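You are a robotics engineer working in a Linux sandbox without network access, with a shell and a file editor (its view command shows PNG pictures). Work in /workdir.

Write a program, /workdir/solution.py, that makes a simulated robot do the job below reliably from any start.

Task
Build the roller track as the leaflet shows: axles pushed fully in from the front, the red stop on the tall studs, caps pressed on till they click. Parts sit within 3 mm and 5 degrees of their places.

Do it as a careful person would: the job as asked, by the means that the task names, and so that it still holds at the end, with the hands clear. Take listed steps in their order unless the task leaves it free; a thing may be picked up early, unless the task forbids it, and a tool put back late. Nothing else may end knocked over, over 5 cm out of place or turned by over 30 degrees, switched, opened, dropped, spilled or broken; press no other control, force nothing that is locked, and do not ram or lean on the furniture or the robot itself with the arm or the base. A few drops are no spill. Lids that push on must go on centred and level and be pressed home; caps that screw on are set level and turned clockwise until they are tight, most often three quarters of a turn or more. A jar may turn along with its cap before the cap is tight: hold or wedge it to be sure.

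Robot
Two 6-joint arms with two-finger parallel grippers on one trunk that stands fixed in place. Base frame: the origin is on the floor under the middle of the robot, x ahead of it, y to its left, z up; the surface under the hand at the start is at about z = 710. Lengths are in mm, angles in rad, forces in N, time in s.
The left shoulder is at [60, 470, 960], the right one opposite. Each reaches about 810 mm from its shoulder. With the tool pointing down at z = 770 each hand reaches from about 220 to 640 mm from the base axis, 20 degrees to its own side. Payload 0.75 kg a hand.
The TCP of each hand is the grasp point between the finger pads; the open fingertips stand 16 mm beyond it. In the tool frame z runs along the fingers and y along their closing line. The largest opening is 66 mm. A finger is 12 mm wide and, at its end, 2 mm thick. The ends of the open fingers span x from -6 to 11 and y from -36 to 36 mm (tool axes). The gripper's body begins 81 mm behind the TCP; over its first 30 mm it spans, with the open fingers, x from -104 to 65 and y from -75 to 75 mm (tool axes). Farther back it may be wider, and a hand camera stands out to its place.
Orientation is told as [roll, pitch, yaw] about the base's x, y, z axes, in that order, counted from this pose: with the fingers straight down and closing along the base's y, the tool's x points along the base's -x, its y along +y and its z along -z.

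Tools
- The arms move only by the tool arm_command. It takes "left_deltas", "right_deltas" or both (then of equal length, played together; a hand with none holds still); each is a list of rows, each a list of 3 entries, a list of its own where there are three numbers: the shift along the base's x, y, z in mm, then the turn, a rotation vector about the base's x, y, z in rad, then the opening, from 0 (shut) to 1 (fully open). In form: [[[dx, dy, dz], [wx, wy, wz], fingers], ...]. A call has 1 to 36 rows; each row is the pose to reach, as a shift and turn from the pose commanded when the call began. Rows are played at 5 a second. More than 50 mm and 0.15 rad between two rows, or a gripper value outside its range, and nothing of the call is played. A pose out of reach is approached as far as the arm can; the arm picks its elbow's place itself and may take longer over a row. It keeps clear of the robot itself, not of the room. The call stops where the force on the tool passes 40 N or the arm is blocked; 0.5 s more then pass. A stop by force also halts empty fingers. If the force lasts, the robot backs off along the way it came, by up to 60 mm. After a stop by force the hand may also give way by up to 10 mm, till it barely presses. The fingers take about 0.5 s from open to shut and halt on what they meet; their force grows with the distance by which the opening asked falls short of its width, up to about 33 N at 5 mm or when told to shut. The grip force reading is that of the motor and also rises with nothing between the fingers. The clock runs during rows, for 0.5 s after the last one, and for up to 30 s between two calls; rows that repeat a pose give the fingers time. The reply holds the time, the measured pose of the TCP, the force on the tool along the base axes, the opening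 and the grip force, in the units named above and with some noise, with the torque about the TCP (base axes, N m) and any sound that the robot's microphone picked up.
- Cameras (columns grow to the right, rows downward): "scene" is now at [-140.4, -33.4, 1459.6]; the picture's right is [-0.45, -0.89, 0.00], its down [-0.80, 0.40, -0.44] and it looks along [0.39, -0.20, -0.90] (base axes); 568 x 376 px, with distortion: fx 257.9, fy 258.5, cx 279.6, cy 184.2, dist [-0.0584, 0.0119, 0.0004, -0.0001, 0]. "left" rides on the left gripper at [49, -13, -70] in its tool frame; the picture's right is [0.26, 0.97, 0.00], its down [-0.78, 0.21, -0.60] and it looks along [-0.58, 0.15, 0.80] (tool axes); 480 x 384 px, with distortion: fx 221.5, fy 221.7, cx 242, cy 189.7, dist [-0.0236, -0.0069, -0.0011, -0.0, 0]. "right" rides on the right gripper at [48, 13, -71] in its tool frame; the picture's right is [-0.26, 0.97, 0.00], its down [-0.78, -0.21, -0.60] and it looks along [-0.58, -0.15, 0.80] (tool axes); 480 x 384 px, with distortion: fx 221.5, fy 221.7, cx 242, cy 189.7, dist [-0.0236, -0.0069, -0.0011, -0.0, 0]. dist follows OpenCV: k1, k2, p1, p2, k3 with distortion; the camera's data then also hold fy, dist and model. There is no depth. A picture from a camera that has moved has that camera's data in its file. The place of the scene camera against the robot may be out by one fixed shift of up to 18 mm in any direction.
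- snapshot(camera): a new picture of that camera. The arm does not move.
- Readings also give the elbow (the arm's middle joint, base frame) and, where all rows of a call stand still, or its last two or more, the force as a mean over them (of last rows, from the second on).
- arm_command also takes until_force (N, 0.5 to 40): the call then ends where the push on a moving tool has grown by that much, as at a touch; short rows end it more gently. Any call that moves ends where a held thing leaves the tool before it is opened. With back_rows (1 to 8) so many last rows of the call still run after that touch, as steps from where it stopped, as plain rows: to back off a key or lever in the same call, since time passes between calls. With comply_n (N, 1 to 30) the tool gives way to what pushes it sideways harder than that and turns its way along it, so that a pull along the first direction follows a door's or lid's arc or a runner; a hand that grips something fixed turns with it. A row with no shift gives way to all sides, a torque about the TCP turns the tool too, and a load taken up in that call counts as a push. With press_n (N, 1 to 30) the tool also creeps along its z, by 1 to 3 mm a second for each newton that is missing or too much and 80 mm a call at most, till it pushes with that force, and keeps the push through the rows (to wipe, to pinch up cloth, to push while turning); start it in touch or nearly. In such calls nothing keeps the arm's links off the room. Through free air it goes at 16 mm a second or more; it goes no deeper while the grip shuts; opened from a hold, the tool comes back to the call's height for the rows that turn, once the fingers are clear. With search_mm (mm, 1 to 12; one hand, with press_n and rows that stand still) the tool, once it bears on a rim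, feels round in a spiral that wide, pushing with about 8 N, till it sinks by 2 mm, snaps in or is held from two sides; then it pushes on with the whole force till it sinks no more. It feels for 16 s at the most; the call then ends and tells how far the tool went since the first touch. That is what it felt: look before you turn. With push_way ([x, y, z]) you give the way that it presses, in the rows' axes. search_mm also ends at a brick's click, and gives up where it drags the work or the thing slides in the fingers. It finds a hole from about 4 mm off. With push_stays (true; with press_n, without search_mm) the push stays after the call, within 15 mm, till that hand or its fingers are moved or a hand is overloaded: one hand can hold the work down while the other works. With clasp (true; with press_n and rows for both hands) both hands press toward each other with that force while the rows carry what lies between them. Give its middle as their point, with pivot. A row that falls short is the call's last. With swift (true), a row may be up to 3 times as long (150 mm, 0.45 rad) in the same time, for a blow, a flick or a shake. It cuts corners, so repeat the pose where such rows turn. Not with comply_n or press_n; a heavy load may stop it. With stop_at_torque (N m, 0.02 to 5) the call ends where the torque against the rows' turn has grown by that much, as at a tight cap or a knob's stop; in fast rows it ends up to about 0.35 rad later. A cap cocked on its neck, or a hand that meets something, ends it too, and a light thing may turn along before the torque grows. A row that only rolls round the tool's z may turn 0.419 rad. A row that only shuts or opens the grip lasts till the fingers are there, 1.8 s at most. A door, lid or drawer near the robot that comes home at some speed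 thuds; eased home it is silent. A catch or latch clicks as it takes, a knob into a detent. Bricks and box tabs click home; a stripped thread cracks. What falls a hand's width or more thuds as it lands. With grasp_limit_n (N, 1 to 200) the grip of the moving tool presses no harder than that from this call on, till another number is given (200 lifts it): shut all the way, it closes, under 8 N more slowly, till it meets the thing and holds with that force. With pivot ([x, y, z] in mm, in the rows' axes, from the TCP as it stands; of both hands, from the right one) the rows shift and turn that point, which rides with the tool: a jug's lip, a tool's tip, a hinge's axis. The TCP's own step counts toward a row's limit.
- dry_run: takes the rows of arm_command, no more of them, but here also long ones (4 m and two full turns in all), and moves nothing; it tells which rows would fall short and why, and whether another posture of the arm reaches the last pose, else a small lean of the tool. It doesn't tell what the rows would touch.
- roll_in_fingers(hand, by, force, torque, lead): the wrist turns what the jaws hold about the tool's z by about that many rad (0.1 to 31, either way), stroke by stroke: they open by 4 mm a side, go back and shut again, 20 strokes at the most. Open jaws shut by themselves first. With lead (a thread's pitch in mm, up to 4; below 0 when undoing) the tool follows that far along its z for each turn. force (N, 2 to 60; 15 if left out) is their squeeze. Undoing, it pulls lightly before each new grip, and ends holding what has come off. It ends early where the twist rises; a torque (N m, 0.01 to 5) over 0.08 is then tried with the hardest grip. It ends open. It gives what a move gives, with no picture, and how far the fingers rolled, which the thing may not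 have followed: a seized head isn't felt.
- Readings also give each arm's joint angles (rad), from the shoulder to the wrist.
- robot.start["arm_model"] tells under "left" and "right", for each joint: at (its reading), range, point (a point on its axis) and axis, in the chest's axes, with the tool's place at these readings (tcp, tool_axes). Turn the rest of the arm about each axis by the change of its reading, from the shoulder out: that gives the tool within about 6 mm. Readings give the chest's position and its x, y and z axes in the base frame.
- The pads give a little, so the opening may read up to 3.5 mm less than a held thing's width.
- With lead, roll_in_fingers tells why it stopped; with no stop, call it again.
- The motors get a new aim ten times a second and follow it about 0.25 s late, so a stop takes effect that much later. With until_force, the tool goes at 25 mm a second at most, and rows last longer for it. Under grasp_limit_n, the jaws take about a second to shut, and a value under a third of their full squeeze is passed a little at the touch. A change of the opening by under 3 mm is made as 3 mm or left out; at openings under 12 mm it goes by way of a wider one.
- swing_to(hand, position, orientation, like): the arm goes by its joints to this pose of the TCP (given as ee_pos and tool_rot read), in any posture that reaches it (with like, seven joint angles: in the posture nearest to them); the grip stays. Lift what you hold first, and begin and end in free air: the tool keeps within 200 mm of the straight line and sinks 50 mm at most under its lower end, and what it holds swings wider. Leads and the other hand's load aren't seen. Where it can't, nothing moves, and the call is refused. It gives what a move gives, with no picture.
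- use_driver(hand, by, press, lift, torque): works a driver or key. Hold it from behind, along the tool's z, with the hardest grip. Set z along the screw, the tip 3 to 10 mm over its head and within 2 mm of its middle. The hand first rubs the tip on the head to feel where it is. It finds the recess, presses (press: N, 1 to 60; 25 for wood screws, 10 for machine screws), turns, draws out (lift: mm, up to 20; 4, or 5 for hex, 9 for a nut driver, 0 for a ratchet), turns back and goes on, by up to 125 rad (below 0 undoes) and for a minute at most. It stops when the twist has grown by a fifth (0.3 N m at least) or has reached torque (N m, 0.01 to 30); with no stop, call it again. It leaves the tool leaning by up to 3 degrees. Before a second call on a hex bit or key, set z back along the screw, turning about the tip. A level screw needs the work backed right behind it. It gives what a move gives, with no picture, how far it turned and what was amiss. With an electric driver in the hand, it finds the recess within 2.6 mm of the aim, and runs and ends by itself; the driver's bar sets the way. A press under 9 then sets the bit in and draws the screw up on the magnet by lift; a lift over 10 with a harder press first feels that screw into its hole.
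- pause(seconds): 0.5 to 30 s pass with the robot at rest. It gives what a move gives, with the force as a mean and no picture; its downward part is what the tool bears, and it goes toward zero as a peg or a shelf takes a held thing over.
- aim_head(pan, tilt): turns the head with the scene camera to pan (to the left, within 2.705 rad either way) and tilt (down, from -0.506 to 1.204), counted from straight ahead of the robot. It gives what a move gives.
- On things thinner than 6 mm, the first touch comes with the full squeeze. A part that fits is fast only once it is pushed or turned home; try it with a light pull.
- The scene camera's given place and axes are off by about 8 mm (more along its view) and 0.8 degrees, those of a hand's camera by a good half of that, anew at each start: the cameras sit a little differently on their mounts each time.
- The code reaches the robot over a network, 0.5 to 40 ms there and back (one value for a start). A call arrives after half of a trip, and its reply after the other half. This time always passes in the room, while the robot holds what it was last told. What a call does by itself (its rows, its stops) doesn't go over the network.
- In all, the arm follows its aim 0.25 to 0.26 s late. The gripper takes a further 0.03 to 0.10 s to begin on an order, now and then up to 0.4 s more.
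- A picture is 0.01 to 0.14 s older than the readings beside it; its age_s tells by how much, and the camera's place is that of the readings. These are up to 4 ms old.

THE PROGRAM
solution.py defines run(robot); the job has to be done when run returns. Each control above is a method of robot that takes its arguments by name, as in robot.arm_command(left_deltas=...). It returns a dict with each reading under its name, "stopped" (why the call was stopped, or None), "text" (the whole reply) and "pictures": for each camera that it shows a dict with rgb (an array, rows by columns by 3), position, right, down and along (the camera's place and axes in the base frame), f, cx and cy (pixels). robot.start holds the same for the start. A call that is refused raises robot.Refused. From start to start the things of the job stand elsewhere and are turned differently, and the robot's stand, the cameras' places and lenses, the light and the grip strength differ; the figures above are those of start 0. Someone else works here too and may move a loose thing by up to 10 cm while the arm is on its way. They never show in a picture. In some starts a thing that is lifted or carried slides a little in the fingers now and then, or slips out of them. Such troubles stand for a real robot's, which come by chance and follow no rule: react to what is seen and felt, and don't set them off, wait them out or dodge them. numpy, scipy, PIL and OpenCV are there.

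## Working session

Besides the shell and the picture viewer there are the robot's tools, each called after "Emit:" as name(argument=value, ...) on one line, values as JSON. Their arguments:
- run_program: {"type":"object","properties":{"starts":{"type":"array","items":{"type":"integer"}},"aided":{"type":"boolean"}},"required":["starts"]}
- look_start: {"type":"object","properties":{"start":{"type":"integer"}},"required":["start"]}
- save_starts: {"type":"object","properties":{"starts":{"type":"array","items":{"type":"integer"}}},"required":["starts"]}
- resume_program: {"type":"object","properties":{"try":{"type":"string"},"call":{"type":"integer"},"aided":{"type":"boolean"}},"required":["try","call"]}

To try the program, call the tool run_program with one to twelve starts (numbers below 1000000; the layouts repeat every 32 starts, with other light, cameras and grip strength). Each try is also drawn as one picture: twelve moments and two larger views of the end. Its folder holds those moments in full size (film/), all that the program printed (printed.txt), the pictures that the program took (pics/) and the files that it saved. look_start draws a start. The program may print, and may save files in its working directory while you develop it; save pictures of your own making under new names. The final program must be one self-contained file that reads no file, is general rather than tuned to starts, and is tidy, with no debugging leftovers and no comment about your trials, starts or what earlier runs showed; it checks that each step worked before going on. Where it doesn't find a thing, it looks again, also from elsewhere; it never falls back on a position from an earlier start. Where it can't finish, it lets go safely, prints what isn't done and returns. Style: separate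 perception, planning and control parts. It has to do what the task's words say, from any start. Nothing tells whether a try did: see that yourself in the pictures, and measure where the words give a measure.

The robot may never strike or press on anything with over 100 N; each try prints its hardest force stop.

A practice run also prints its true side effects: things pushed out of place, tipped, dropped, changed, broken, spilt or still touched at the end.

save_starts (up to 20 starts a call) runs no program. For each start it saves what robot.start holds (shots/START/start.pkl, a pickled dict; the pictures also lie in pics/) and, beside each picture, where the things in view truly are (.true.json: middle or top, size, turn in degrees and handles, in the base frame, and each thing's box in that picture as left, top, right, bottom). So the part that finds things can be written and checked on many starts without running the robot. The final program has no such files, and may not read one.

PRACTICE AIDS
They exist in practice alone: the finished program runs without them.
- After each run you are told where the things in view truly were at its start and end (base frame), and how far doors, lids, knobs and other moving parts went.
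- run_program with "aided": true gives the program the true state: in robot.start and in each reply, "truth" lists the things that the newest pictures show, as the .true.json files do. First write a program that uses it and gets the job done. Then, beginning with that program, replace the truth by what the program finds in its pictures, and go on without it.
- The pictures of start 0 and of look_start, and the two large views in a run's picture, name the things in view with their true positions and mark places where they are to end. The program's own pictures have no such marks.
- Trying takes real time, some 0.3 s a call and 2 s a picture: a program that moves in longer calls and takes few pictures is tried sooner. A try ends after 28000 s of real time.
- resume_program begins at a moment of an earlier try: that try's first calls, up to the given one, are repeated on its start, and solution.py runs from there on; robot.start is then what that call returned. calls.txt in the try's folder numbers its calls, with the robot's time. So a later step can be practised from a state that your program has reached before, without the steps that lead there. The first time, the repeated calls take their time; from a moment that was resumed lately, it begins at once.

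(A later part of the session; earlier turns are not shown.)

```bash
cd /workdir; cat src/d_vision.py src/e_chain.py src/f_hand.py
```

```text
from c_model import *

BOARD_RGB = np.array([160.0, 150.0, 125.0])
# Each colour as mean and spread of (log red/green, log blue/green, log brightness), with the board as BOARD_RGB.
COLOURS = {
    "board": ((0.07, -0.17, 4.35), (0.055, 0.065, 0.55)),
    "plate": ((-0.09, 0.09, 4.15), (0.05, 0.06, 0.4)),
    "black": ((-0.02, 0.0, 3.2), (0.1, 0.12, 0.45)),
    "finger": ((0.08, -0.1, 3.3), (0.18, 0.2, 0.35)),
    "hole": ((0.0, 0.1, 2.9), (0.6, 0.6, 0.5)),
    "steel": ((0.0, 0.02, 4.65), (0.13, 0.15, 0.5)),
    "blue": ((-0.33, 0.36, 4.2), (0.16, 0.15, 0.5)),
    "orange": ((0.57, -1.0, 4.6), (0.11, 0.3, 0.4)),
    "red": ((1.15, -0.15, 4.15), (0.22, 0.13, 0.4)),
    "yellow": ((0.15, -1.35, 4.5), (0.06, 0.25, 0.45)),
    "wood": ((0.3, -0.35, 4.1), (0.13, 0.15, 0.5)),
}
NAMES = list(COLOURS) + ["other"]
OTHER = NAMES.index("other")
MEANS, SPREADS = (np.array([c[k] for c in COLOURS.values()] + [(9, 9, 9)], np.float32) for k in (0, 1))


def likeness(rgb, colour, tolerance=1.0):
    """From 0 to 1, how well pixels suit a colour, given by its index."""
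    logs = np.log(np.maximum(rgb, 0) + 8)
    features = np.stack([logs[..., 0] - logs[..., 1], logs[..., 2] - logs[..., 1], np.log(rgb.mean(-1) + 8)], -1)
    return 1 / (1 + ((((features - MEANS[colour]) / SPREADS[colour]) ** 2).sum(-1) / (3 * tolerance) ** 2) ** 3)


def camera_pose(data):
    axes = np.array([data["right"], data["down"], data["along"]]).T
    return pose(data["position"], Rotation.from_matrix(axes).as_matrix())


class Picture:
    """One picture with its lens, taken from a frame with x to the right, y down and z along the view."""

    def __init__(self, data, frame, gain=(1, 1, 1)):
        self.frame, self.gain = frame, np.array(gain, np.float32)
        self.focal = np.array([data["f"], data.get("fy", data["f"])])
        self.centre = np.array([data["cx"], data["cy"]])
        self.dist = np.array(data.get("dist", np.zeros(5)), float)
        self.raw = np.asarray(data["rgb"], np.float32)
        self.rgb = self.raw * self.gain
        self.size = np.array(self.raw.shape[1::-1])

    @property
    def eye(self):
        return self.frame.world[:3, 3]

    def _bent(self, xy):
        k1, k2, p1, p2, k3 = self.dist
        x, y = xy[:, 0], xy[:, 1]
        r2 = np.minimum(x * x + y * y, 3.0)
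        radial = 1 + r2 * (k1 + r2 * (k2 + r2 * k3))
        return np.c_[x * radial + 2 * p1 * x * y + p2 * (r2 + 2 * x * x),
                     y * radial + 2 * p2 * x * y + p1 * (r2 + 2 * y * y)]

    def project(self, points):
        """Pixels of points; those behind the camera land far outside."""
        local = apply(inv(self.frame.world), points)
        pixels = self._bent(local[:, :2] / np.maximum(local[:, 2:], 1e-3)) * self.focal + self.centre
        return np.where(local[:, 2:] > 5, np.clip(pixels, -1e4, 1e4), -1e4)

    def rays(self, pixels):
        """Unit rays through pixels."""
        bent = (np.asarray(pixels, float) - self.centre) / self.focal
        xy = bent.copy()
        for _ in range(5):
            xy += bent - self._bent(xy)
        rays = np.c_[xy, np.ones(len(xy))] @ self.frame.world[:3, :3].T
        return rays / np.linalg.norm(rays, axis=1, keepdims=True)

    def inside(self, pixels, margin=3):
        return ((pixels >= margin) & (pixels <= self.size - 1 - margin)).all(-1)

    def sample(self, pixels):
        maps = (np.atleast_2d(pixels[..., k]).astype(np.float32) for k in (0, 1))
        values = cv2.remap(self.rgb, *maps, cv2.INTER_LINEAR, None, cv2.BORDER_REPLICATE)
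        return values if pixels.ndim > 2 else values[0]

    def cast(self, pixels, bodies):
        """For each pixel: distance, body index and colour index of what the model shows there."""
        rays, eye = self.rays(pixels), self.eye
        depth, owner, colour = np.full(len(rays), np.inf), np.full(len(rays), -1), np.full(len(rays), OTHER)
        for k, body in enumerate(bodies):
            to_body = inv(body.world)
            local_eye, local_rays = apply(to_body, eye), rays @ to_body[:3, :3].T
            for solid in body.solids:
                at, distance = solid.hit(local_eye, local_rays)
                if len(at):
                    at, distance = at[distance < depth[at]], distance[distance < depth[at]]
                    depth[at], owner[at], colour[at] = distance, k, NAMES.index(solid.colour)
        return depth, owner, colour

    def grid(self, step):
        return np.mgrid[step // 2:self.size[1]:step, step // 2:self.size[0]:step].reshape(2, -1).T[:, ::-1] * 1.0

    def balance(self, bodies):
        """Scales the colours so that the lit board looks like BOARD_RGB."""
        pixels = self.grid(8)
        seen = self.sample(pixels)[self.cast(pixels, bodies)[2] == NAMES.index("board")]
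        ratio = np.log((seen[:, 0] + 8) / (seen[:, 2] + 8))
        seen = seen[(np.abs(ratio - 0.25) < 0.3) & (seen.min(1) > 35)]
        if len(seen) > 30:
            brightness = seen.mean(1)
            change = BOARD_RGB / (np.median(seen / brightness[:, None], axis=0) * np.percentile(brightness, 75))
            self.gain = (self.gain * change).astype(np.float32)
            self.rgb = self.raw * self.gain


class Marks:
    """Points that should show a colour or, with a weight below zero, should not."""

    def __init__(self, *groups):
        """Each group is (points, name of the colour, weight of the whole group)."""
        self.points = np.vstack([points for points, _, _ in groups])
        self.colours = np.concatenate([[NAMES.index(name)] * len(points) for points, name, _ in groups])
        self.weights = np.concatenate([[weight / len(points)] * len(points) for points, _, weight in groups])

    def score(self, maps, clouds):
        return sum(colour_map.votes(clouds, self.colours) @ self.weights for colour_map in maps)

    def best_pose(self, maps, poses, cov):
        """Of the poses, the one that suits the maps best, bettered by a step within cov; and its score."""
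        scores = [self.score(maps, self.points @ t[:, :3, :3].transpose(0, 2, 1) + t[:, None, :3, 3])
                  for t in np.array_split(poses, len(poses) * len(self.points) // 200000 + 1)]
        t = poses[np.concatenate(scores).argmax()]
        step, best = best_step(lambda steps: self.score(maps, moved(apply(t, self.points), steps, t[:3, 3])), cov)
        return nudged(t, step), best


class ColourMap:
    """Tells how well a picture suits coloured points, leaving out what the given bodies hide or explain."""

    STEP = 4

    def __init__(self, picture, bodies, colours, blur=0.7, tolerance=1.0):
        self.picture = picture
        shape = (picture.size[::-1] + self.STEP // 2 - 1) // self.STEP
        depth, _, shown = (v.reshape(shape) for v in picture.cast(picture.grid(self.STEP), bodies))
        self.depth = cv2.erode(np.minimum(depth, 1e4), np.ones((2, 2)))
        shown = cv2.resize(shown.astype(np.uint8), tuple(picture.size), interpolation=cv2.INTER_NEAREST)
        self.maps = np.zeros(picture.rgb.shape[:2] + (len(NAMES),), np.float32)
        smooth = cv2.GaussianBlur(picture.rgb, (0, 0), 0.6)
        board, plate = (likeness(smooth, NAMES.index(name)) for name in ("board", "plate"))
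        for colour in np.unique(colours):
            rival = {"board": 0, "blue": plate / 2}.get(NAMES[colour], board)
            suits = likeness(smooth, colour, tolerance) * (1 - rival)
            explained = cv2.dilate((shown == colour).astype(np.uint8), np.ones((3, 3))) > 0
            self.maps[..., colour] = cv2.GaussianBlur(np.where(explained, 0, 2 * suits - 1), (0, 0), blur)

    def votes(self, points, colours):
        """For points (..., 3): from -1 (another colour) over 0 (not seen) to 1 (their colour)."""
        flat = points.reshape(-1, 3)
        pixels = self.picture.project(flat)
        column, row = np.clip(pixels.round(), 0, self.picture.size - 1).astype(int).T
        depth = self.depth[np.minimum(row // self.STEP, len(self.depth) - 1),
                           np.minimum(column // self.STEP, self.depth.shape[1] - 1)]
        seen = self.picture.inside(pixels, 0) & (np.linalg.norm(flat - self.picture.eye, axis=1) < depth + 12)
        colours = np.broadcast_to(colours, points.shape[:-1]).ravel()
        return (self.maps[row, column, colours] * seen).reshape(points.shape[:-1])


def moved(points, steps, origin):
    """The points after each of many steps, which turn about the origin."""
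    turned_points = Rotation.from_rotvec(steps[:, 3:]).as_matrix() @ (points - origin).T
    return turned_points.transpose(0, 2, 1) + origin + steps[:, None, :3]


def best_step(score, cov, count=400, rounds=5):
    """The step with the highest score, sought at random in a cloud that starts as cov and shrinks."""
    random, mean = np.random.default_rng(0), np.zeros(len(cov))
    for k in range(rounds):
        steps = np.vstack([mean, random.multivariate_normal(mean, cov, count, method="eigh")])
        scores = score(steps)
        elite = steps[np.argsort(-scores)[:count // 16]]
        mean, cov = elite[:count // 50].mean(0), np.cov(elite.T) + 0.1 * cov
    return elite[0], scores.max()


def slopes(points, ways, bodies, owners, reference, estimates):
    """How far each point, fixed in its body, moves along its way against the reference per step of the estimates."""
    lineages, columns = [body.lineage for body in bodies], []
    for frame, derivative in (estimate.freedom() for estimate in estimates):
        sign = np.array([frame in line for line in lineages], float)[owners] - (frame in reference.lineage)
        at, column = np.flatnonzero(sign), np.zeros((len(points), derivative.shape[1]))
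        if len(at):
            axes = frame.parent.world[:3, :3] if frame.parent else np.eye(3)
            lever = np.cross(points[at] - frame.world[:3, 3], ways[at])
            column[at] = np.c_[ways[at] @ axes, lever @ axes] * sign[at, None] @ derivative
        columns.append(column)
    return np.hstack(columns)


class Edges:
    """Points on the outlines that the model shows in one picture, to be matched to the colour edges near them."""

    def __init__(self, picture, bodies, traced):
        self.picture, self.bodies = picture, bodies
        rows = self._outlines(traced)
        pixels = picture.project(rows[:, 3:6])
        cells = (pixels // 3) @ [1, 1000] + 1e6 * (rows[:, 12] * 16 + rows[:, 13])
        keep = np.unique(cells, return_index=True)[1]
        keep = keep[picture.inside(pixels[keep], 4)]
        rows, pixels = rows[keep], pixels[keep]
        along = picture.project(rows[:, 3:6] + 0.2 * rows[:, 6:9]) - pixels
        normal = along[:, ::-1] * [1, -1] / np.maximum(np.linalg.norm(along, axis=1, keepdims=True), 1e-9)
        out = picture.project(rows[:, 3:6] + 0.2 * rows[:, 9:12]) - pixels
        normal *= np.where((normal * out).sum(1, keepdims=True) < 0, -1, 1)
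        probes = np.vstack([pixels + step * normal for step in (-0.3, -1.8, 0.3, 1.8)])
        depth, owner, colour = (v.reshape(4, -1) for v in picture.cast(probes, bodies))
        distance, crease = np.linalg.norm(rows[:, 3:6] - picture.eye, axis=1), rows[:, 14] > 0
        good = (owner[0] == rows[:, 12]) & (colour[0] == rows[:, 13]) & (colour[1] == colour[0])
        good &= (colour[2] == colour[3]) & (depth[0] > distance - 8) & (depth[2] > distance - 8)
        shaded = np.isin(colour[0], [NAMES.index("blue"), NAMES.index("red")])
        good &= np.where(crease, (colour[2] == colour[0]) & shaded, colour[2] != colour[0])
        self.local, self.owner, self.crease = rows[good, :3], owner[0, good], crease[good]
        self.pixels, self.normal, self.found = pixels[good], normal[good], pixels[good]
        self.inner, self.outer = colour[0, good], colour[2, good]
        self.quality, self.residual = np.ones(good.sum()), np.zeros(good.sum())

    def _outlines(self, traced):
        """One row for each point: place in its body, place, tangent, outward way, body, colour, is a crease."""
        rows = [np.zeros((0, 15))]
        for body in traced:
            t = body.world
            local_eye = apply(inv(t), self.picture.eye)
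            for solid in (solid for solid in body.solids if solid.traced):
                seen, crease = solid.outline(local_eye)
                points = solid.points[seen]
                tags = np.tile([self.bodies.index(body), NAMES.index(solid.colour)], (len(seen), 1))
                rows.append(np.c_[points, apply(t, points), solid.tangents[seen] @ t[:3, :3].T,
                                  solid.outward[seen] @ t[:3, :3].T, tags, crease])
        return np.vstack(rows)

    def match(self, window):
        """Seeks, up to so many pixels across each outline, the edge with the right colours on its two sides."""
        steps = np.arange(-2 * window - 5, 2 * window + 6) / 2
        line = self.pixels[:, None] + steps[None, :, None] * self.normal[:, None]
        side = (self.normal[:, ::-1] * [0.8, -0.8])[:, None]
        profile = sum(self.picture.sample(line + k * side) for k in (-1, 0, 1)) / 3
        inner, outer = profile[:, 1:-9], profile[:, 9:-1]
        beyond = np.where(self.outer[:, None] == OTHER, 1 - likeness(outer, self.inner[:, None]),
                          likeness(outer, self.outer[:, None]))
        suits = likeness(inner, self.inner[:, None]) * beyond
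        slope = (profile[:, 6:-2] + profile[:, 5:-3] - profile[:, 3:-5] - profile[:, 2:-6]) / 3
        grey = slope.mean(-1, keepdims=True)
        slope = np.sqrt(grey[..., 0] ** 2 + 4 * ((slope - grey) ** 2).mean(-1))
        before, here, after = slope[:, :-2], slope[:, 1:-1], slope[:, 2:]
        strength = np.clip((here - 2.5) / 8, 0, 1) * ((here >= before) & (here > after)) * suits
        steps = steps[5:-5]
        score = strength * here ** 0.3 * np.exp(-0.5 * (steps / window) ** 2) * self.picture.inside(line[:, 5:-5], 2)
        at = np.arange(len(score)), score.argmax(1)
        peak = 0.25 * (after[at] - before[at]) / np.maximum(2 * here[at] - before[at] - after[at], 1e-6)
        self.found = self.pixels + (steps[at[1]] + np.clip(peak, -0.25, 0.25))[:, None] * self.normal
        self.quality = np.where(strength[at] > 0.2, strength[at], 0)
        return self

    def weights(self):
        """What each point is worth; the points of one colour of one body share a part of their errors."""
        group = self.owner * 16 + self.inner
        count = np.bincount(group, self.quality)[group]
        vague = np.isin(self.inner, [NAMES.index(name) for name in ("board", "plate", "steel")])
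        return self.quality / (0.12 + 0.003 * count) / np.where(vague, 5, 1)

    def linearised(self, estimates):
        """Updates the residuals, in pixels, and gives their derivatives by the steps of each estimate."""
        points = np.zeros((len(self.owner), 3))
        for k in np.unique(self.owner):
            points[self.owner == k] = apply(self.bodies[k].world, self.local[self.owner == k])
        self.residual = ((self.picture.project(points) - self.found) * self.normal).sum(1)
        camera = self.picture.frame.world
        local = apply(inv(camera), points)
        slope = self.normal * self.picture.focal / local[:, 2:]
        slope = np.c_[slope, -(slope * local[:, :2]).sum(1) / local[:, 2]] @ camera[:3, :3].T
        return slopes(points, slope, self.bodies, self.owner, self.picture.frame, estimates)


class Fit:
    """Moves the estimates until the outlines of the traced bodies lie on the edges of the pictures."""

    def __init__(self, pictures, bodies, traced, estimates, windows, first_steps=None):
        self.estimates = estimates
        ends = np.cumsum([len(estimate.cov) for estimate in estimates])
        self.slices = [slice(end - len(estimate.cov), end) for estimate, end in zip(estimates, ends)]
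        self.prior = block_diag(*(np.linalg.inv(estimate.cov) for estimate in estimates))
        self.total = np.zeros(ends[-1])
        self._move(np.concatenate([(first_steps or {}).get(e, np.zeros(len(e.cov))) for e in estimates]))
        for window in windows:
            self.edges = [Edges(picture, bodies, traced) for picture in pictures]
            self.edges = [edges.match(window) for edges in self.edges if len(edges.owner)]
            for scale in (window / 2, window / 3, window / 4):
                self._step(scale)

    def _move(self, step):
        self.total += step
        for estimate, at in zip(self.estimates, self.slices):
            estimate.nudge(step[at])

    def _step(self, scale):
        self.information, pull = self.prior.copy(), -self.prior @ self.total
        for edges in self.edges:
            jacobian = edges.linearised(self.estimates)
            weight = edges.weights() / (1 + (edges.residual / scale) ** 2) / max(1, scale)
            self.information += jacobian.T @ (jacobian * weight[:, None])
            pull -= jacobian.T @ (weight * edges.residual)
        self._move(np.linalg.solve(self.information, pull))

    def accept(self, rejected=()):
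        """Keeps the new estimates, but for the rejected ones."""
        cov = np.linalg.inv(self.information)
        for estimate, at in zip(self.estimates, self.slices):
            if estimate in rejected:
                estimate.nudge(-self.total[at])
            else:
                estimate.cov = (cov[at, at] + cov[at, at].T) / 2

    def undo(self):
        for estimate, at in zip(self.estimates, self.slices):
            estimate.nudge(-self.total[at])

    def support(self, bodies, picture=None):
        """How many outline points of these bodies were expected, and the share of them that was found."""
        expected = found = 0
        for edges in (edges for edges in self.edges if picture in (None, edges.picture)):
            mine = np.array([body in bodies for body in edges.bodies])[edges.owner] & ~edges.crease
            expected += mine.sum()
            found += (mine & (edges.quality > 0) & (np.abs(edges.residual) < 1.2)).sum()
        return int(expected), found / max(expected, 1)
from d_vision import *

JOINTS = [0, 1, 3, 4, 5, 6]


def turns(axis, angles):
    """Rotation matrices about the y (1) or z (2) axis, for an array of angles."""
    i, j = (axis + 1) % 3, (axis + 2) % 3
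    r = np.zeros(np.shape(angles) + (3, 3))
    r[..., axis, axis] = 1
    r[..., i, i] = r[..., j, j] = np.cos(angles)
    r[..., j, i] = np.sin(angles)
    r[..., i, j] = -r[..., j, i]
    return r


class Chain:
    """Kinematics of an arm with waist, shoulder, elbow and a roll-pitch-roll wrist, in the base frame."""

    AXES = (2, 1, 1, 2, 1, 2)

    def __init__(self, model, chest):
        at, points, axes = (np.array(model[key])[JOINTS] for key in ("at", "point", "axis"))
        tool = pose(model["tcp"] + chest, Rotation.from_matrix(np.array(model["tool_axes"]).T).as_matrix())
        corners = np.vstack([points[[1, 2, 4]] + chest, tool[:3, 3]])
        self.shoulder, self.lengths = corners[0], np.linalg.norm(np.diff(corners, axis=0), axis=1)
        self.limits = np.array(model["range"])[JOINTS]
        self.signs, self.zeros = np.ones(6), np.zeros(6)
        angles = self._angles(tool)
        self.signs = np.sign((self.links(angles)[1] * axes).sum(1))
        self.zeros = angles - self.signs * at

    def links(self, q):
        """For one or many postures: shoulder, elbow, wrist and TCP; the joints' axes; the tool's rotation."""
        angles = self.signs * np.asarray(q) + self.zeros
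        r, axes, directions = np.eye(3), [], []
        for k, axis in enumerate(self.AXES):
            r = r @ turns(axis, angles[..., k])
            axes.append(r[..., axis] * self.signs[k])
            if axis == 1:
                directions.append(r[..., 2])
        steps = np.stack([0 * directions[0]] + directions, -2) * np.r_[0, self.lengths][:, None]
        return self.shoulder + steps.cumsum(-2), np.stack(axes, -2), r

    def pose(self, q):
        corners, _, r = self.links(q)
        return pose(corners[3], r)

    def jacobian(self, q):
        corners, axes, _ = self.links(q)
        return np.vstack([np.cross(axes, corners[3] - corners[[0, 0, 1, 2, 2, 2]]).T, axes.T])

    def loads(self, q):
        """The torque that the arm's own weight puts on each joint, roughly, in N m."""
        corners, axes, _ = self.links(q)
        middles = (corners[:-1] + corners[1:]) / 2
        moments = [np.cross((middles[k:] - corners[k]).sum(0), -0.008 * Z) for k in (0, 0, 1, 2, 2, 2)]
        return (np.array(moments) * axes).sum(1)

    def _angles(self, tool):
        upper, fore, hand = self.lengths
        wrist = tool[:3, 3] - hand * tool[:3, 2] - self.shoulder
        cosine = (wrist @ wrist - upper ** 2 - fore ** 2) / (2 * upper * fore)
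        if abs(cosine) > 1:
            return None
        waist, elbow = np.arctan2(wrist[1], wrist[0]), np.arccos(cosine)
        lift = np.arctan2(norm(wrist[:2]), wrist[2]) - np.arctan2(fore * np.sin(elbow), upper + fore * cosine)
        r = (turns(2, waist) @ turns(1, lift + elbow)).T @ tool[:3, :3]
        return np.array([waist, lift, elbow, np.arctan2(r[1, 2], r[0, 2]), np.arccos(np.clip(r[2, 2], -1, 1)),
                         np.arctan2(r[2, 1], -r[2, 0])])

    def solve(self, tool):
        """The posture with the elbow up and the wrist bent down that gives this pose; None out of reach."""
        angles = self._angles(tool)
        if angles is not None:
            return (self.signs * (angles - self.zeros) + np.pi) % (2 * np.pi) - np.pi
        return None
from e_chain import *


class Hand(Frame):
    """Where a hand truly is in the kit's frame: what its joints read, put right by errors that pictures pin down.

    The errors are the pose of the arm's stand, the joints' zeros, their sag under load, the seat of the gripper,
    and a rest that wanders as the arm moves.
    """

    STAND, ZEROS, SAG, SEAT, WANDER = slice(0, 6), slice(6, 12), slice(12, 18), slice(18, 21), slice(21, 27)
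    WANDERING = spread(0.6, 0.2)

    def __init__(self, side, start):
        joints = np.diag(np.r_[12, 8, 15, 35, 35, 40, 0.1, 0.5, 1.5, 4, 4, 0.1] ** 2 * 1e-6)
        cov = block_diag(spread((20, 20, 12), (0.3, 0.3, 1.2)), joints, np.diag([0.5, 0.5, 4]), self.WANDERING)
        super().__init__(np.eye(4), cov, solids=hand_solids() + [camera_solid()])
        self.prior = cov.copy()
        self.side, self.chain = side, Chain(start["arm_model"][side], np.array(start["chest position"]))
        self.base, self.errors, self.q, self.gain = np.eye(4), np.zeros(len(cov)), None, np.ones(3)
        self.fingers = [Frame(np.eye(4), None, self, finger_solids(sign)) for sign in (-1, 1)]
        self.read(start)
        self.lens = start["pictures"][side]
        self.camera = Frame(inv(self.local) @ camera_pose(self.lens), spread(5, 0.4), self)

    @property
    def bodies(self):
        return [self] + self.fingers

    @property
    def stand(self):
        """The base frame as this arm has it, in the kit's frame."""
        return nudged(np.eye(4), self.errors[self.STAND]) @ self.base

    def read(self, reply):
        q = np.array(reply[self.side + "_joint angles"])[JOINTS]
        if self.q is not None:
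            kept = np.ones(len(self.cov))
            kept[self.WANDER] = share = np.exp(-np.abs(q - self.q).sum() / 0.6)
            self.errors, self.cov = self.errors * kept, self.cov * np.outer(kept, kept)
            self.cov[self.WANDER, self.WANDER] += (1 - share ** 2) * self.WANDERING
        self.set(q, reply[self.side + "_grip_width"])

    def set(self, q, opening):
        self.q, self.opening, self.local = q, opening, self.place(q)
        for finger, sign in zip(self.fingers, (-1, 1)):
            finger.local = pose(sign * opening / 2 * Y)

    def true_angles(self, q):
        return q + self.errors[self.ZEROS] + self.errors[self.SAG] * self.chain.loads(q)

    def place(self, q):
        """The tool's pose where the joints read q."""
        tool = self.stand @ self.chain.pose(self.true_angles(q)) @ pose(self.errors[self.SEAT])
        return nudged(tool, self.errors[self.WANDER])

    def posture(self, tool):
        """What the joints read with the tool at this pose; None out of reach."""
        tool = inv(self.stand) @ nudged(tool, -self.errors[self.WANDER]) @ pose(-self.errors[self.SEAT])
        q = self.chain.solve(tool)
        return None if q is None else 2 * q - self.true_angles(q)

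    def freedom(self):
        stand = np.eye(6)
        stand[:3, 3:] = np.cross(self.local[:3, 3], np.eye(3))
        joints = np.kron(np.eye(2), self.stand[:3, :3]) @ self.chain.jacobian(self.true_angles(self.q))
        seat = np.vstack([self.local[:3, :3], np.zeros((3, 3))])
        return self, np.hstack([stand, joints, joints * self.chain.loads(self.q), seat, np.eye(6)])

    def nudge(self, step):
        self.errors = self.errors + step
        self.local = self.place(self.q)
```

```bash
cd /workdir; cat src/g_scene.py src/h_space.py
```

```text
from f_hand import *

TABLE_HEIGHT = 710
SIDES = ("left", "right")


class Trouble(Exception):
    """A step that can't be done."""


class Part(Frame):
    """A part of the kit. Its parent is the hand that holds it; seat is its pose once it is built in."""

    def __init__(self, kind, local, cov):
        super().__init__(local, cov, None, kind.solids)
        self.kind, self.seat = kind, None

    @property
    def keys(self):
        return apply(self.world, self.kind.keys)

    def about_pads(self, cov):
        """The covariance of a held part's pose, given that of its point between the pads."""
        lever = np.eye(6)
        lever[:3, 3:] = np.cross(self.local[:3, 3] - (FINGER_X, 0, 10), np.eye(3))
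        return lever @ cov @ lever.T

    def sliding(self, mm):
        """How a held part may have moved between the pads."""
        return self.about_pads(spread((mm, 0.1, mm), (0.15, 1.4 * mm, 0.15)))

    def attach(self, hand, picked):
        """Notes that the hand has shut on the part, which has centred it and turned it flat to the pads."""
        t = inv(hand.world) @ picked
        across = t[:3, :3] @ self.kind.closing
        square = rot(np.cross(across, Y * np.sign(across[1]))) @ t[:3, :3]
        grip = min(apply(t, self.kind.grips), key=norm)
        self.local, self.parent = pose(grip * (1, 0, 1) + square @ t[:3, :3].T @ (t[:3, 3] - grip), square), hand
        self.cov = self.about_pads(spread((1, 0.5, 1), (1, 2, 1)))

    def detach(self):
        self.local, self.parent, self.cov = self.world, None, spread(1.5, 1.5)


def level_poses(places, yaws):
    """A level pose for each of the places at each of the yaws."""
    poses = np.tile(np.eye(4), (len(places), len(yaws), 1, 1))
    poses[:, :, :3, :3], poses[:, :, :3, 3] = turns(2, np.array(yaws)), np.array(places)[:, None]
    return poses.reshape(-1, 4, 4)


def part_marks(kind):
    """The colours of a part inside its outline, and not just outside it."""
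    return Marks(*((solid.shell(outward), solid.colour, weight / len(kind.filled))
                   for solid in kind.filled for outward, weight in ((-2.5, 1), (5, -0.5))))


def finger_marks(hand):
    """The colour of the fingers inside their outline, as the hand's own camera sees it, and not outside it."""
    groups = []
    for finger in hand.fingers:
        wedge = finger.solids[0]
        seen, crease = wedge.outline(apply(inv(finger.world), hand.camera.world[:3, 3]))
        seen = seen[~crease & (wedge.points[seen, 2] > -15)]
        groups += [(apply(finger.world, wedge.points[seen] - 1.5 * sign * wedge.outward[seen]), "finger", sign)
                   for sign in (1, -1)]
    return Marks(*groups)


def kit_marks(placed):
    """The colours of the board, of the base plate and of the parts placed as (kind, pose)."""
    plate = np.array([(x, y, PLATE_TOP) for x in (-54, -40, 0, 54) for y in np.linspace(-152, 152, 12)])
    groups = [(plate, "plate", 0.25)]
    groups += [(apply(t, kind.solids[0].shell(-3)[::2]), kind.solids[0].colour, kind.length / 2000)
               for kind, t in placed]
    board = np.array([(x, y, 0) for x in np.linspace(-195, 110, 9) for y in np.linspace(-340, 340, 19)])
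    taken = cKDTree(np.vstack([points[:, :2] for points, _, _ in groups]))
    return Marks(*groups, (board[taken.query(board[:, :2])[0] > 22], "board", 0.4))


class Scene:
    """What is known of the kit, its parts and the hands, kept up to date by pictures."""

    def __init__(self, robot):
        self.robot, self.parts = robot, []
        self.kit, self.room = (Frame(np.eye(4), solids=solids) for solids in (kit_solids(), room_solids()))
        self.hands = [Hand(side, robot.start) for side in SIDES]
        self.fit, self.pictures, self.last_seen = None, [], {}

    @property
    def bodies(self):
        return [self.kit, self.room] + self.parts + [body for hand in self.hands for body in hand.bodies]

    def shoot(self, hand):
        return Picture(self.robot.snapshot(camera=hand.side)["pictures"][hand.side], hand.camera, hand.gain)

    def mount_camera(self, hand, pictures):
        """Finds how the hand's camera sits from the outline of its open fingers."""
        marks, eye = finger_marks(hand), hand.camera.world[:3, 3]
        maps = [ColourMap(picture, [], marks.colours, 2) for picture in pictures]
        turn, along, fits = np.kron(np.eye(2), hand.local[:3, :3]), np.r_[hand.camera.local[:3, 2], 0, 0, 0], []
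        across = hand.camera.cov - 0.95 * hand.camera.cov[0, 0] * np.outer(along, along)
        for depth in np.outer(np.linspace(-12, 12, 7), along):
            step, _ = best_step(lambda steps: marks.score(maps, moved(marks.points, -(steps + depth) @ turn.T, eye)), across)
            fits.append(Fit(pictures, hand.fingers, hand.fingers, [hand.camera], (8, 5, 3, 2, 2), {hand.camera: step + depth}))
            fits[-1].undo()
        best = max(fits, key=lambda fit: fit.support(hand.fingers)[1])
        self.fit = best  # dev
        if best.support(hand.fingers)[1] < 0.65:
            return False
        hand.camera.nudge(best.total)
        return True

    def overview(self):
        """Seeks the kit in a picture from the head; if it is there, notes where it and its big parts are."""
        data = self.robot.snapshot(camera="scene")["pictures"]["scene"]
        eye = Frame(camera_pose(data), spread((20, 20, 15), (0.8, 0.8, 2)))
        picture, marks = Picture(data, eye), kit_marks([(ROLLER, runner) for runner in RUNNERS])
        places = [(x, y, TABLE_HEIGHT - TABLE_TOP) for x in range(300, 700, 16) for y in range(-500, 500, 16)]
        kit, _ = marks.best_pose([ColourMap(picture, [], marks.colours, 1.5, 1.8)],
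                                 level_poses(places, np.arange(-42, 43, 6) * DEG), spread(10, (0.5, 0.5, 3)))
        eye.local, self.parts = inv(kit) @ eye.local, []
        picture.balance([self.kit])
        self.fit = Fit([picture], [self.kit, self.room], [self.kit], [eye], (5, 3, 2))
        if self.fit.support([self.kit])[1] < 0.4:
            return False
        kit = camera_pose(data) @ inv(eye.local)
        kit = pose(np.r_[kit[:2, 3], TABLE_HEIGHT - TABLE_TOP], rot(rotvec(kit[:3, :3]) * Z))
        for hand in self.hands:
            hand.base = inv(kit)
            hand.set(hand.q, hand.opening)
        self.take_stock((ROLLER, RAIL, STOP), [picture])
        return len(self.parts) >= 4

    def missing(self, kind):
        return sum(part.kind is kind for part in self.parts) < kind.count

    def seek(self, kind, pictures):
        """The best match by colour for a part that lies where no known body does; None if there is none."""
        marks, middle = part_marks(kind), apply(kind.rest, kind.solids[0].centre)
        maps, places = [ColourMap(picture, self.bodies, marks.colours) for picture in pictures], [np.zeros((0, 3))]
        for colour_map, level in product(maps, (0, TABLE_TOP)):
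            pixels = np.argwhere(colour_map.maps[..., marks.colours[0]] > 0.2)[:, ::-1]
            eye, rays = colour_map.picture.eye, colour_map.picture.rays(pixels)
            rays = rays[rays[:, 2] < -0.1]
            beneath = eye + rays * (level + middle[2] - eye[2]) / rays[:, 2:] - middle[2] * Z
            on_board = ((beneath > BOARD.low) & (beneath < BOARD.high))[:, :2].all(1)
            places.append(beneath[on_board == (level == 0)])
        places = np.vstack(places)
        places = places[(np.abs(places[:, :2] - (-60, 0)) < (200, 450)).all(1)]
        if not len(places):
            return None
        places = places[np.unique(places[:, :2] // (kind.width / 3 + 1), axis=0, return_index=True)[1]]
        yaws = np.arange(-np.pi / 2, np.pi * (1.5 if kind is AXLE else 0.5), kind.width / kind.length)
        poses = level_poses(places[::len(places) // 400 + 1], yaws) @ shifted(kind.rest, -middle * (1, 1, 0))
        cov = spread((4, 4, 0.2), (0.2, 0.2, 3))
        t, score = marks.best_pose(maps, poses, cov)
        print("seek", kind.name, t[:3, 3], round(score, 2))  # dev
        return Part(kind, t, cov) if score > 0.3 else None

    def confirm(self, new, pictures):
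        """Fits parts that were added on a guess, and takes back those whose outlines the pictures don't show."""
        if new:
            fit = Fit(pictures, self.bodies, new, new, (4, 3, 2))
            fit.accept()
            for part in new:
                part.cov = part.cov + spread((2, 2, 0.2), (0.2, 0.2, 1))
                expected, share = fit.support([part])
                print(part.kind.name, part.world[:3, 3], expected, round(share, 2))  # dev
                if expected < (30 if part.kind is AXLE else 8) or share < 0.45:
                    self.parts.remove(part)

    def take_stock(self, kinds, pictures):
        """Adds the parts of these kinds that are missing so far, where colours and outlines show them."""
        known = len(self.parts)
        for kind in kinds:
            while self.missing(kind) and (part := self.seek(kind, pictures)):
                self.parts.append(part)
        self.confirm(self.parts[known:], pictures)

    def vacant(self, kind, poses):
        """Those of the poses at which a part of this kind would be clear of the loose parts and of its like."""
        others = [apply(part.world, part.kind.skin) for part in self.parts
                  if part.parent is None and (part.seat is None or part.kind is kind)]
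        taken = cKDTree(np.vstack(others + [1e4 * Z]))
        return [t for t in poses if taken.query(apply(t, kind.skin))[0].min() > 8]

    def check_saddles(self, pictures):
        """Adds the axles that lie in their saddles."""
        new = [Part(AXLE, t, spread((2, 1, 0.5), 0.5)) for t in self.vacant(AXLE, SADDLES)]
        self.parts += new
        self.confirm(new, pictures)

    def register(self, hand):
        """Finds a hand's pose, however roughly it is known, from the colours in its picture."""
        picture, marks = self.shoot(hand), kit_marks([(part.kind, part.world) for part in self.parts])
        maps, derivative = [ColourMap(picture, hand.fingers, marks.colours, 3, 1.8)], hand.freedom()[1]
        cov = derivative @ hand.cov @ derivative.T
        step, _ = best_step(lambda steps: marks.score(maps, moved(marks.points, -steps, hand.local[:3, 3])),
                            cov, 1500, 7)
        step = hand.cov @ derivative.T @ np.linalg.solve(cov, step)
        hand.nudge(step)
        picture.balance(self.bodies)
        hand.nudge(-step)
        self.fit = Fit([picture], self.bodies, [self.kit] + self.parts, [hand] + self.parts, (9, 6, 4, 3, 2),
                       {hand: step})
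        if self.fit.support([self.kit] + self.parts)[1] < 0.45:
            self.fit.undo()
            return False
        self.fit.accept()
        hand.gain, self.pictures = picture.gain, [picture]
        return True

    @property
    def traced(self):
        return [self.kit] + self.parts + [finger for hand in self.hands for finger in hand.fingers]

    def look(self, hands, windows=(5, 3, 2), sliding=0.5):
        """Takes a picture from each of these hands and fits all that they show; held parts may have slid so far."""
        self.pictures = [self.shoot(hand) for hand in hands]
        for part in self.parts:
            part.cov = part.cov + (spread(0.05, 0.03) if part.parent is None else part.sliding(sliding))
        for hand in self.hands:
            hand.cov[hand.WANDER, hand.WANDER] += spread(0.2, 0.05)
        self.jolt(0.05)
        self.fit = Fit(self.pictures, self.bodies, self.traced, self.hands + self.parts, windows)
        self.fit.accept([part for part in self.parts if self.fit.support([part])[1] < 0.3])

    def jolt(self, mm):
        """Allows for the board having slid on the table by about so much."""
        for hand in self.hands:
            hand.cov[hand.STAND, hand.STAND] += spread((mm, mm, 0), (0, 0, mm / 5))

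    def seen(self, part):
        """Whether the last look showed the part's outline where it is thought to be."""
        expected, share = self.fit.support([part])
        return expected >= 8 and share >= 0.4

    def relocate(self, part, cov):
        """Seeks a part in the last look's pictures, within cov of where it was thought to be; tells if it was found."""
        marks, (expected, share) = part_marks(part.kind), self.fit.support([part])
        others = [body for body in self.bodies if body is not part]
        maps = [ColourMap(picture, others, marks.colours, 1.5) for picture in self.pictures]
        turn = np.kron(np.eye(2), part.parent.world[:3, :3] if part.parent else np.eye(3))
        points, known = apply(part.world, marks.points), part.cov
        step, score = best_step(lambda steps: marks.score(maps, moved(points, steps @ turn.T, part.world[:3, 3])), cov)
        part.cov = cov
        fit = Fit(self.pictures, self.bodies, [part], [part], (8, 5, 3, 2), {part: step})
        count, better = fit.support([part])
        print("relocate", part.kind.name, expected, round(share, 2), "->", count, round(better, 2), "score", round(score, 2), fit.total[:3], fit.total[3:] / DEG)  # dev
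        if better >= max(0.45, share + 0.1) and count * better >= 15:
            fit.accept()
            return True
        fit.undo()
        part.cov = known
        return False

    def load(self, hand):
        return next((part for part in self.parts if part.parent is hand), None)

    def lose(self, part):
        """Forgets a part that isn't where it was thought to be."""
        self.parts.remove(part)
        self.last_seen[part.kind.name] = part.world

    def read(self, reply):
        """Takes in the robot's readings. Fingers that have shut all the way have lost what they held."""
        for hand in self.hands:
            hand.read(reply)
        for part in [part for part in self.parts if part.parent and part.parent.opening < 2]:
            self.lose(part)
            raise Trouble(f"the {part.kind.name} slipped out of the fingers")

    def doubt(self, part, hands):
        """By how many mm pictures from these hands would leave the keys of a part in doubt."""
        estimates = self.hands + [part]
        information = block_diag(*(np.linalg.inv(hand.cov + 0.3 * hand.prior) for hand in self.hands),
                                 np.linalg.inv(spread(2, 2)))
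        for hand in hands:
            edges = Edges(Picture(hand.lens, hand.camera), self.bodies, self.traced)
            jacobian = edges.linearised(estimates)
            information += jacobian.T @ (jacobian * edges.weights()[:, None])
        keys = part.keys
        jacobian = slopes(keys.repeat(3, 0), np.tile(np.eye(3), (len(keys), 1)), [part], np.zeros(keys.size, int),
                          self.kit, estimates)
        return np.sqrt(np.trace(jacobian @ np.linalg.solve(information, jacobian.T)) / len(keys))
from g_scene import *

BODY_SKIN = np.vstack([solid.shell(4, 14) for solid in hand_solids() + [camera_solid()]])
FINGER_SKIN = np.vstack([solid.skin(spacing) for solid, spacing in zip(finger_solids(1), (4, 10))])
# The robot's own platform, in the base frame, with the distance that the arms keep from it.
PLATFORM = box((-300, 183), (-700, 700), (600, 848), "other")
ARM_MARGIN = 35
FULL_STRETCH = 588


def hand_skin(opening):
    finger = FINGER_SKIN + opening / 2 * Y
    return np.vstack([BODY_SKIN, finger, finger * (1, -1, 1)])


def forearm_skin(hand, q):
    elbow, wrist = apply(hand.stand, hand.chain.links(hand.true_angles(q))[0][1:3])
    return (np.linspace(elbow, wrist, 10)[:, None] + 38 * np.vstack([np.eye(3), -np.eye(3)])).reshape(-1, 3)


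class Obstacles:
    """Solids to be kept clear of, each given with its pose and a margin."""

    def __init__(self, entries):
        self.entries = [(solid, inv(t), margin) for solid, t, margin in entries]
        self.low = np.array([apply(t, solid.corners).min(0) - margin for solid, t, margin in entries])
        self.high = np.array([apply(t, solid.corners).max(0) + margin for solid, t, margin in entries])

    def clearance(self, points, enough):
        """The least distance of the points beyond the margins, if that is less than enough."""
        near = (self.low < points.max(0) + enough) & (self.high > points.min(0) - enough)
        for k in np.flatnonzero(near.all(1)):
            close = points[((points > self.low[k] - enough) & (points < self.high[k] + enough)).all(1)]
            if len(close):
                solid, to_solid, margin = self.entries[k]
                enough = min(enough, solid.clearance(apply(to_solid, close)).min() - margin)
                if enough < 0:
                    break
        return enough


def arm_entries(hand):
    entries = [(solid, body.world, ARM_MARGIN) for body in hand.bodies for solid in body.solids]
    return entries + [(Solid(forearm_skin(hand, hand.q), "other", False), np.eye(4), ARM_MARGIN)]


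class Space:
    """Where one hand can go among the things of the scene, but for those ignored, and the given entries."""

    def __init__(self, scene, hand, entries=(), ignored=()):
        bodies = [scene.kit, scene.room] + [p for p in scene.parts if p not in ignored and p.parent is not hand]
        self.hand = hand
        self.obstacles = Obstacles([(solid, body.world, 0) for body in bodies for solid in body.solids
                                    if solid.colour != "hole"] + [(PLATFORM, hand.stand, -12), *entries])

    def posture(self, tool):
        """The posture for this pose, if it is clear of the joints' limits and of a straight elbow or wrist."""
        q, limits = self.hand.posture(tool), self.hand.chain.limits
        if q is None or (q < limits[:, 0] + 0.1).any() or (q > limits[:, 1] - 0.1).any():
            return None
        return q if self.stretch(q) < FULL_STRETCH and abs(q[3]) < 1.9 and abs(q[4]) > 0.3 else None

    def stretch(self, q):
        corners = self.hand.chain.links(q)[0]
        return norm(corners[2] - corners[0])

    def effort(self, q):
        """How awkward a posture is: stretched, leaning or twisted."""
        tilt = np.arccos(-self.hand.chain.links(q)[2][2, 2])
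        return (max(self.stretch(q) - 480, 0) / 40) ** 2 + (tilt / (25 * DEG)) ** 2 + (q[5] / 2.5) ** 2

    def clearance(self, q, skin, enough=20):
        """How clear the arm is in this posture, with skin as the points that go with the tool."""
        points = np.vstack([apply(self.hand.place(q), skin), forearm_skin(self.hand, q)])
        platform = PLATFORM.clearance(apply(self.hand.chain.pose(q), skin)).min()
        return self.obstacles.clearance(points, enough) if platform > 0 else platform

    def withdrawn(self, q, up, back):
        """The posture with the tool higher, and nearer to the shoulder."""
        tool = self.hand.place(q)
        way = unit((apply(self.hand.stand, self.hand.chain.shoulder) - tool[:3, 3]) * (1, 1, 0))
        return self.posture(shifted(tool, up * Z + back * way))

    def between(self, a, b, mm, rad):
        """Postures on the line from a to b, so close that the tool moves about so far from one to the next."""
        poses = [self.hand.chain.pose(q) for q in np.linspace(a, b, 5)]
        steps = np.abs([gap(t, before) for before, t in zip(poses, poses[1:])])
        count = 4 * max(np.linalg.norm(steps[:, :3], axis=1).max() / mm, np.linalg.norm(steps[:, 3:], axis=1).max() / rad)
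        return list(np.linspace(a, b, int(count) + 2)[1:])

    def route(self, goal, skin, margin=15):
        """The corners of a clear way to the goal posture; None if there is none."""
        start = self.hand.q
        ends = [(q, self.hand.place(q)[:3, 3], self.clearance(q, skin, margin) - 1.5) for q in (start, goal)]

        def clear(a, b):
            for q in self.between(a, b, 16, 0.1):
                at = self.hand.place(q)[:3, 3]
                needed = min([margin] + [least + 0.15 * norm(at - end) for _, end, least in ends])
                if self.clearance(q, skin, margin) < needed:
                    return False
            return True

        lifts = [(0, 0), (30, 0), (60, 15), (100, 40), (60, 100), (150, 100), (220, 160)]
        firsts, lasts = ([self.withdrawn(q, *lift) if any(lift) else q for lift in lifts] for q in (start, goal))
        firsts = [(k, q) for k, q in enumerate(firsts) if q is not None and (not k or clear(start, q))]
        lasts = [(k, q) for k, q in enumerate(lasts) if q is not None and (not k or clear(q, goal))]
        for (_, first), (_, last) in sorted(product(firsts, lasts), key=lambda p: p[0][0] ** 2 + p[1][0] ** 2):
            if clear(first, last):
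                return [first, last, goal]
        return None
```

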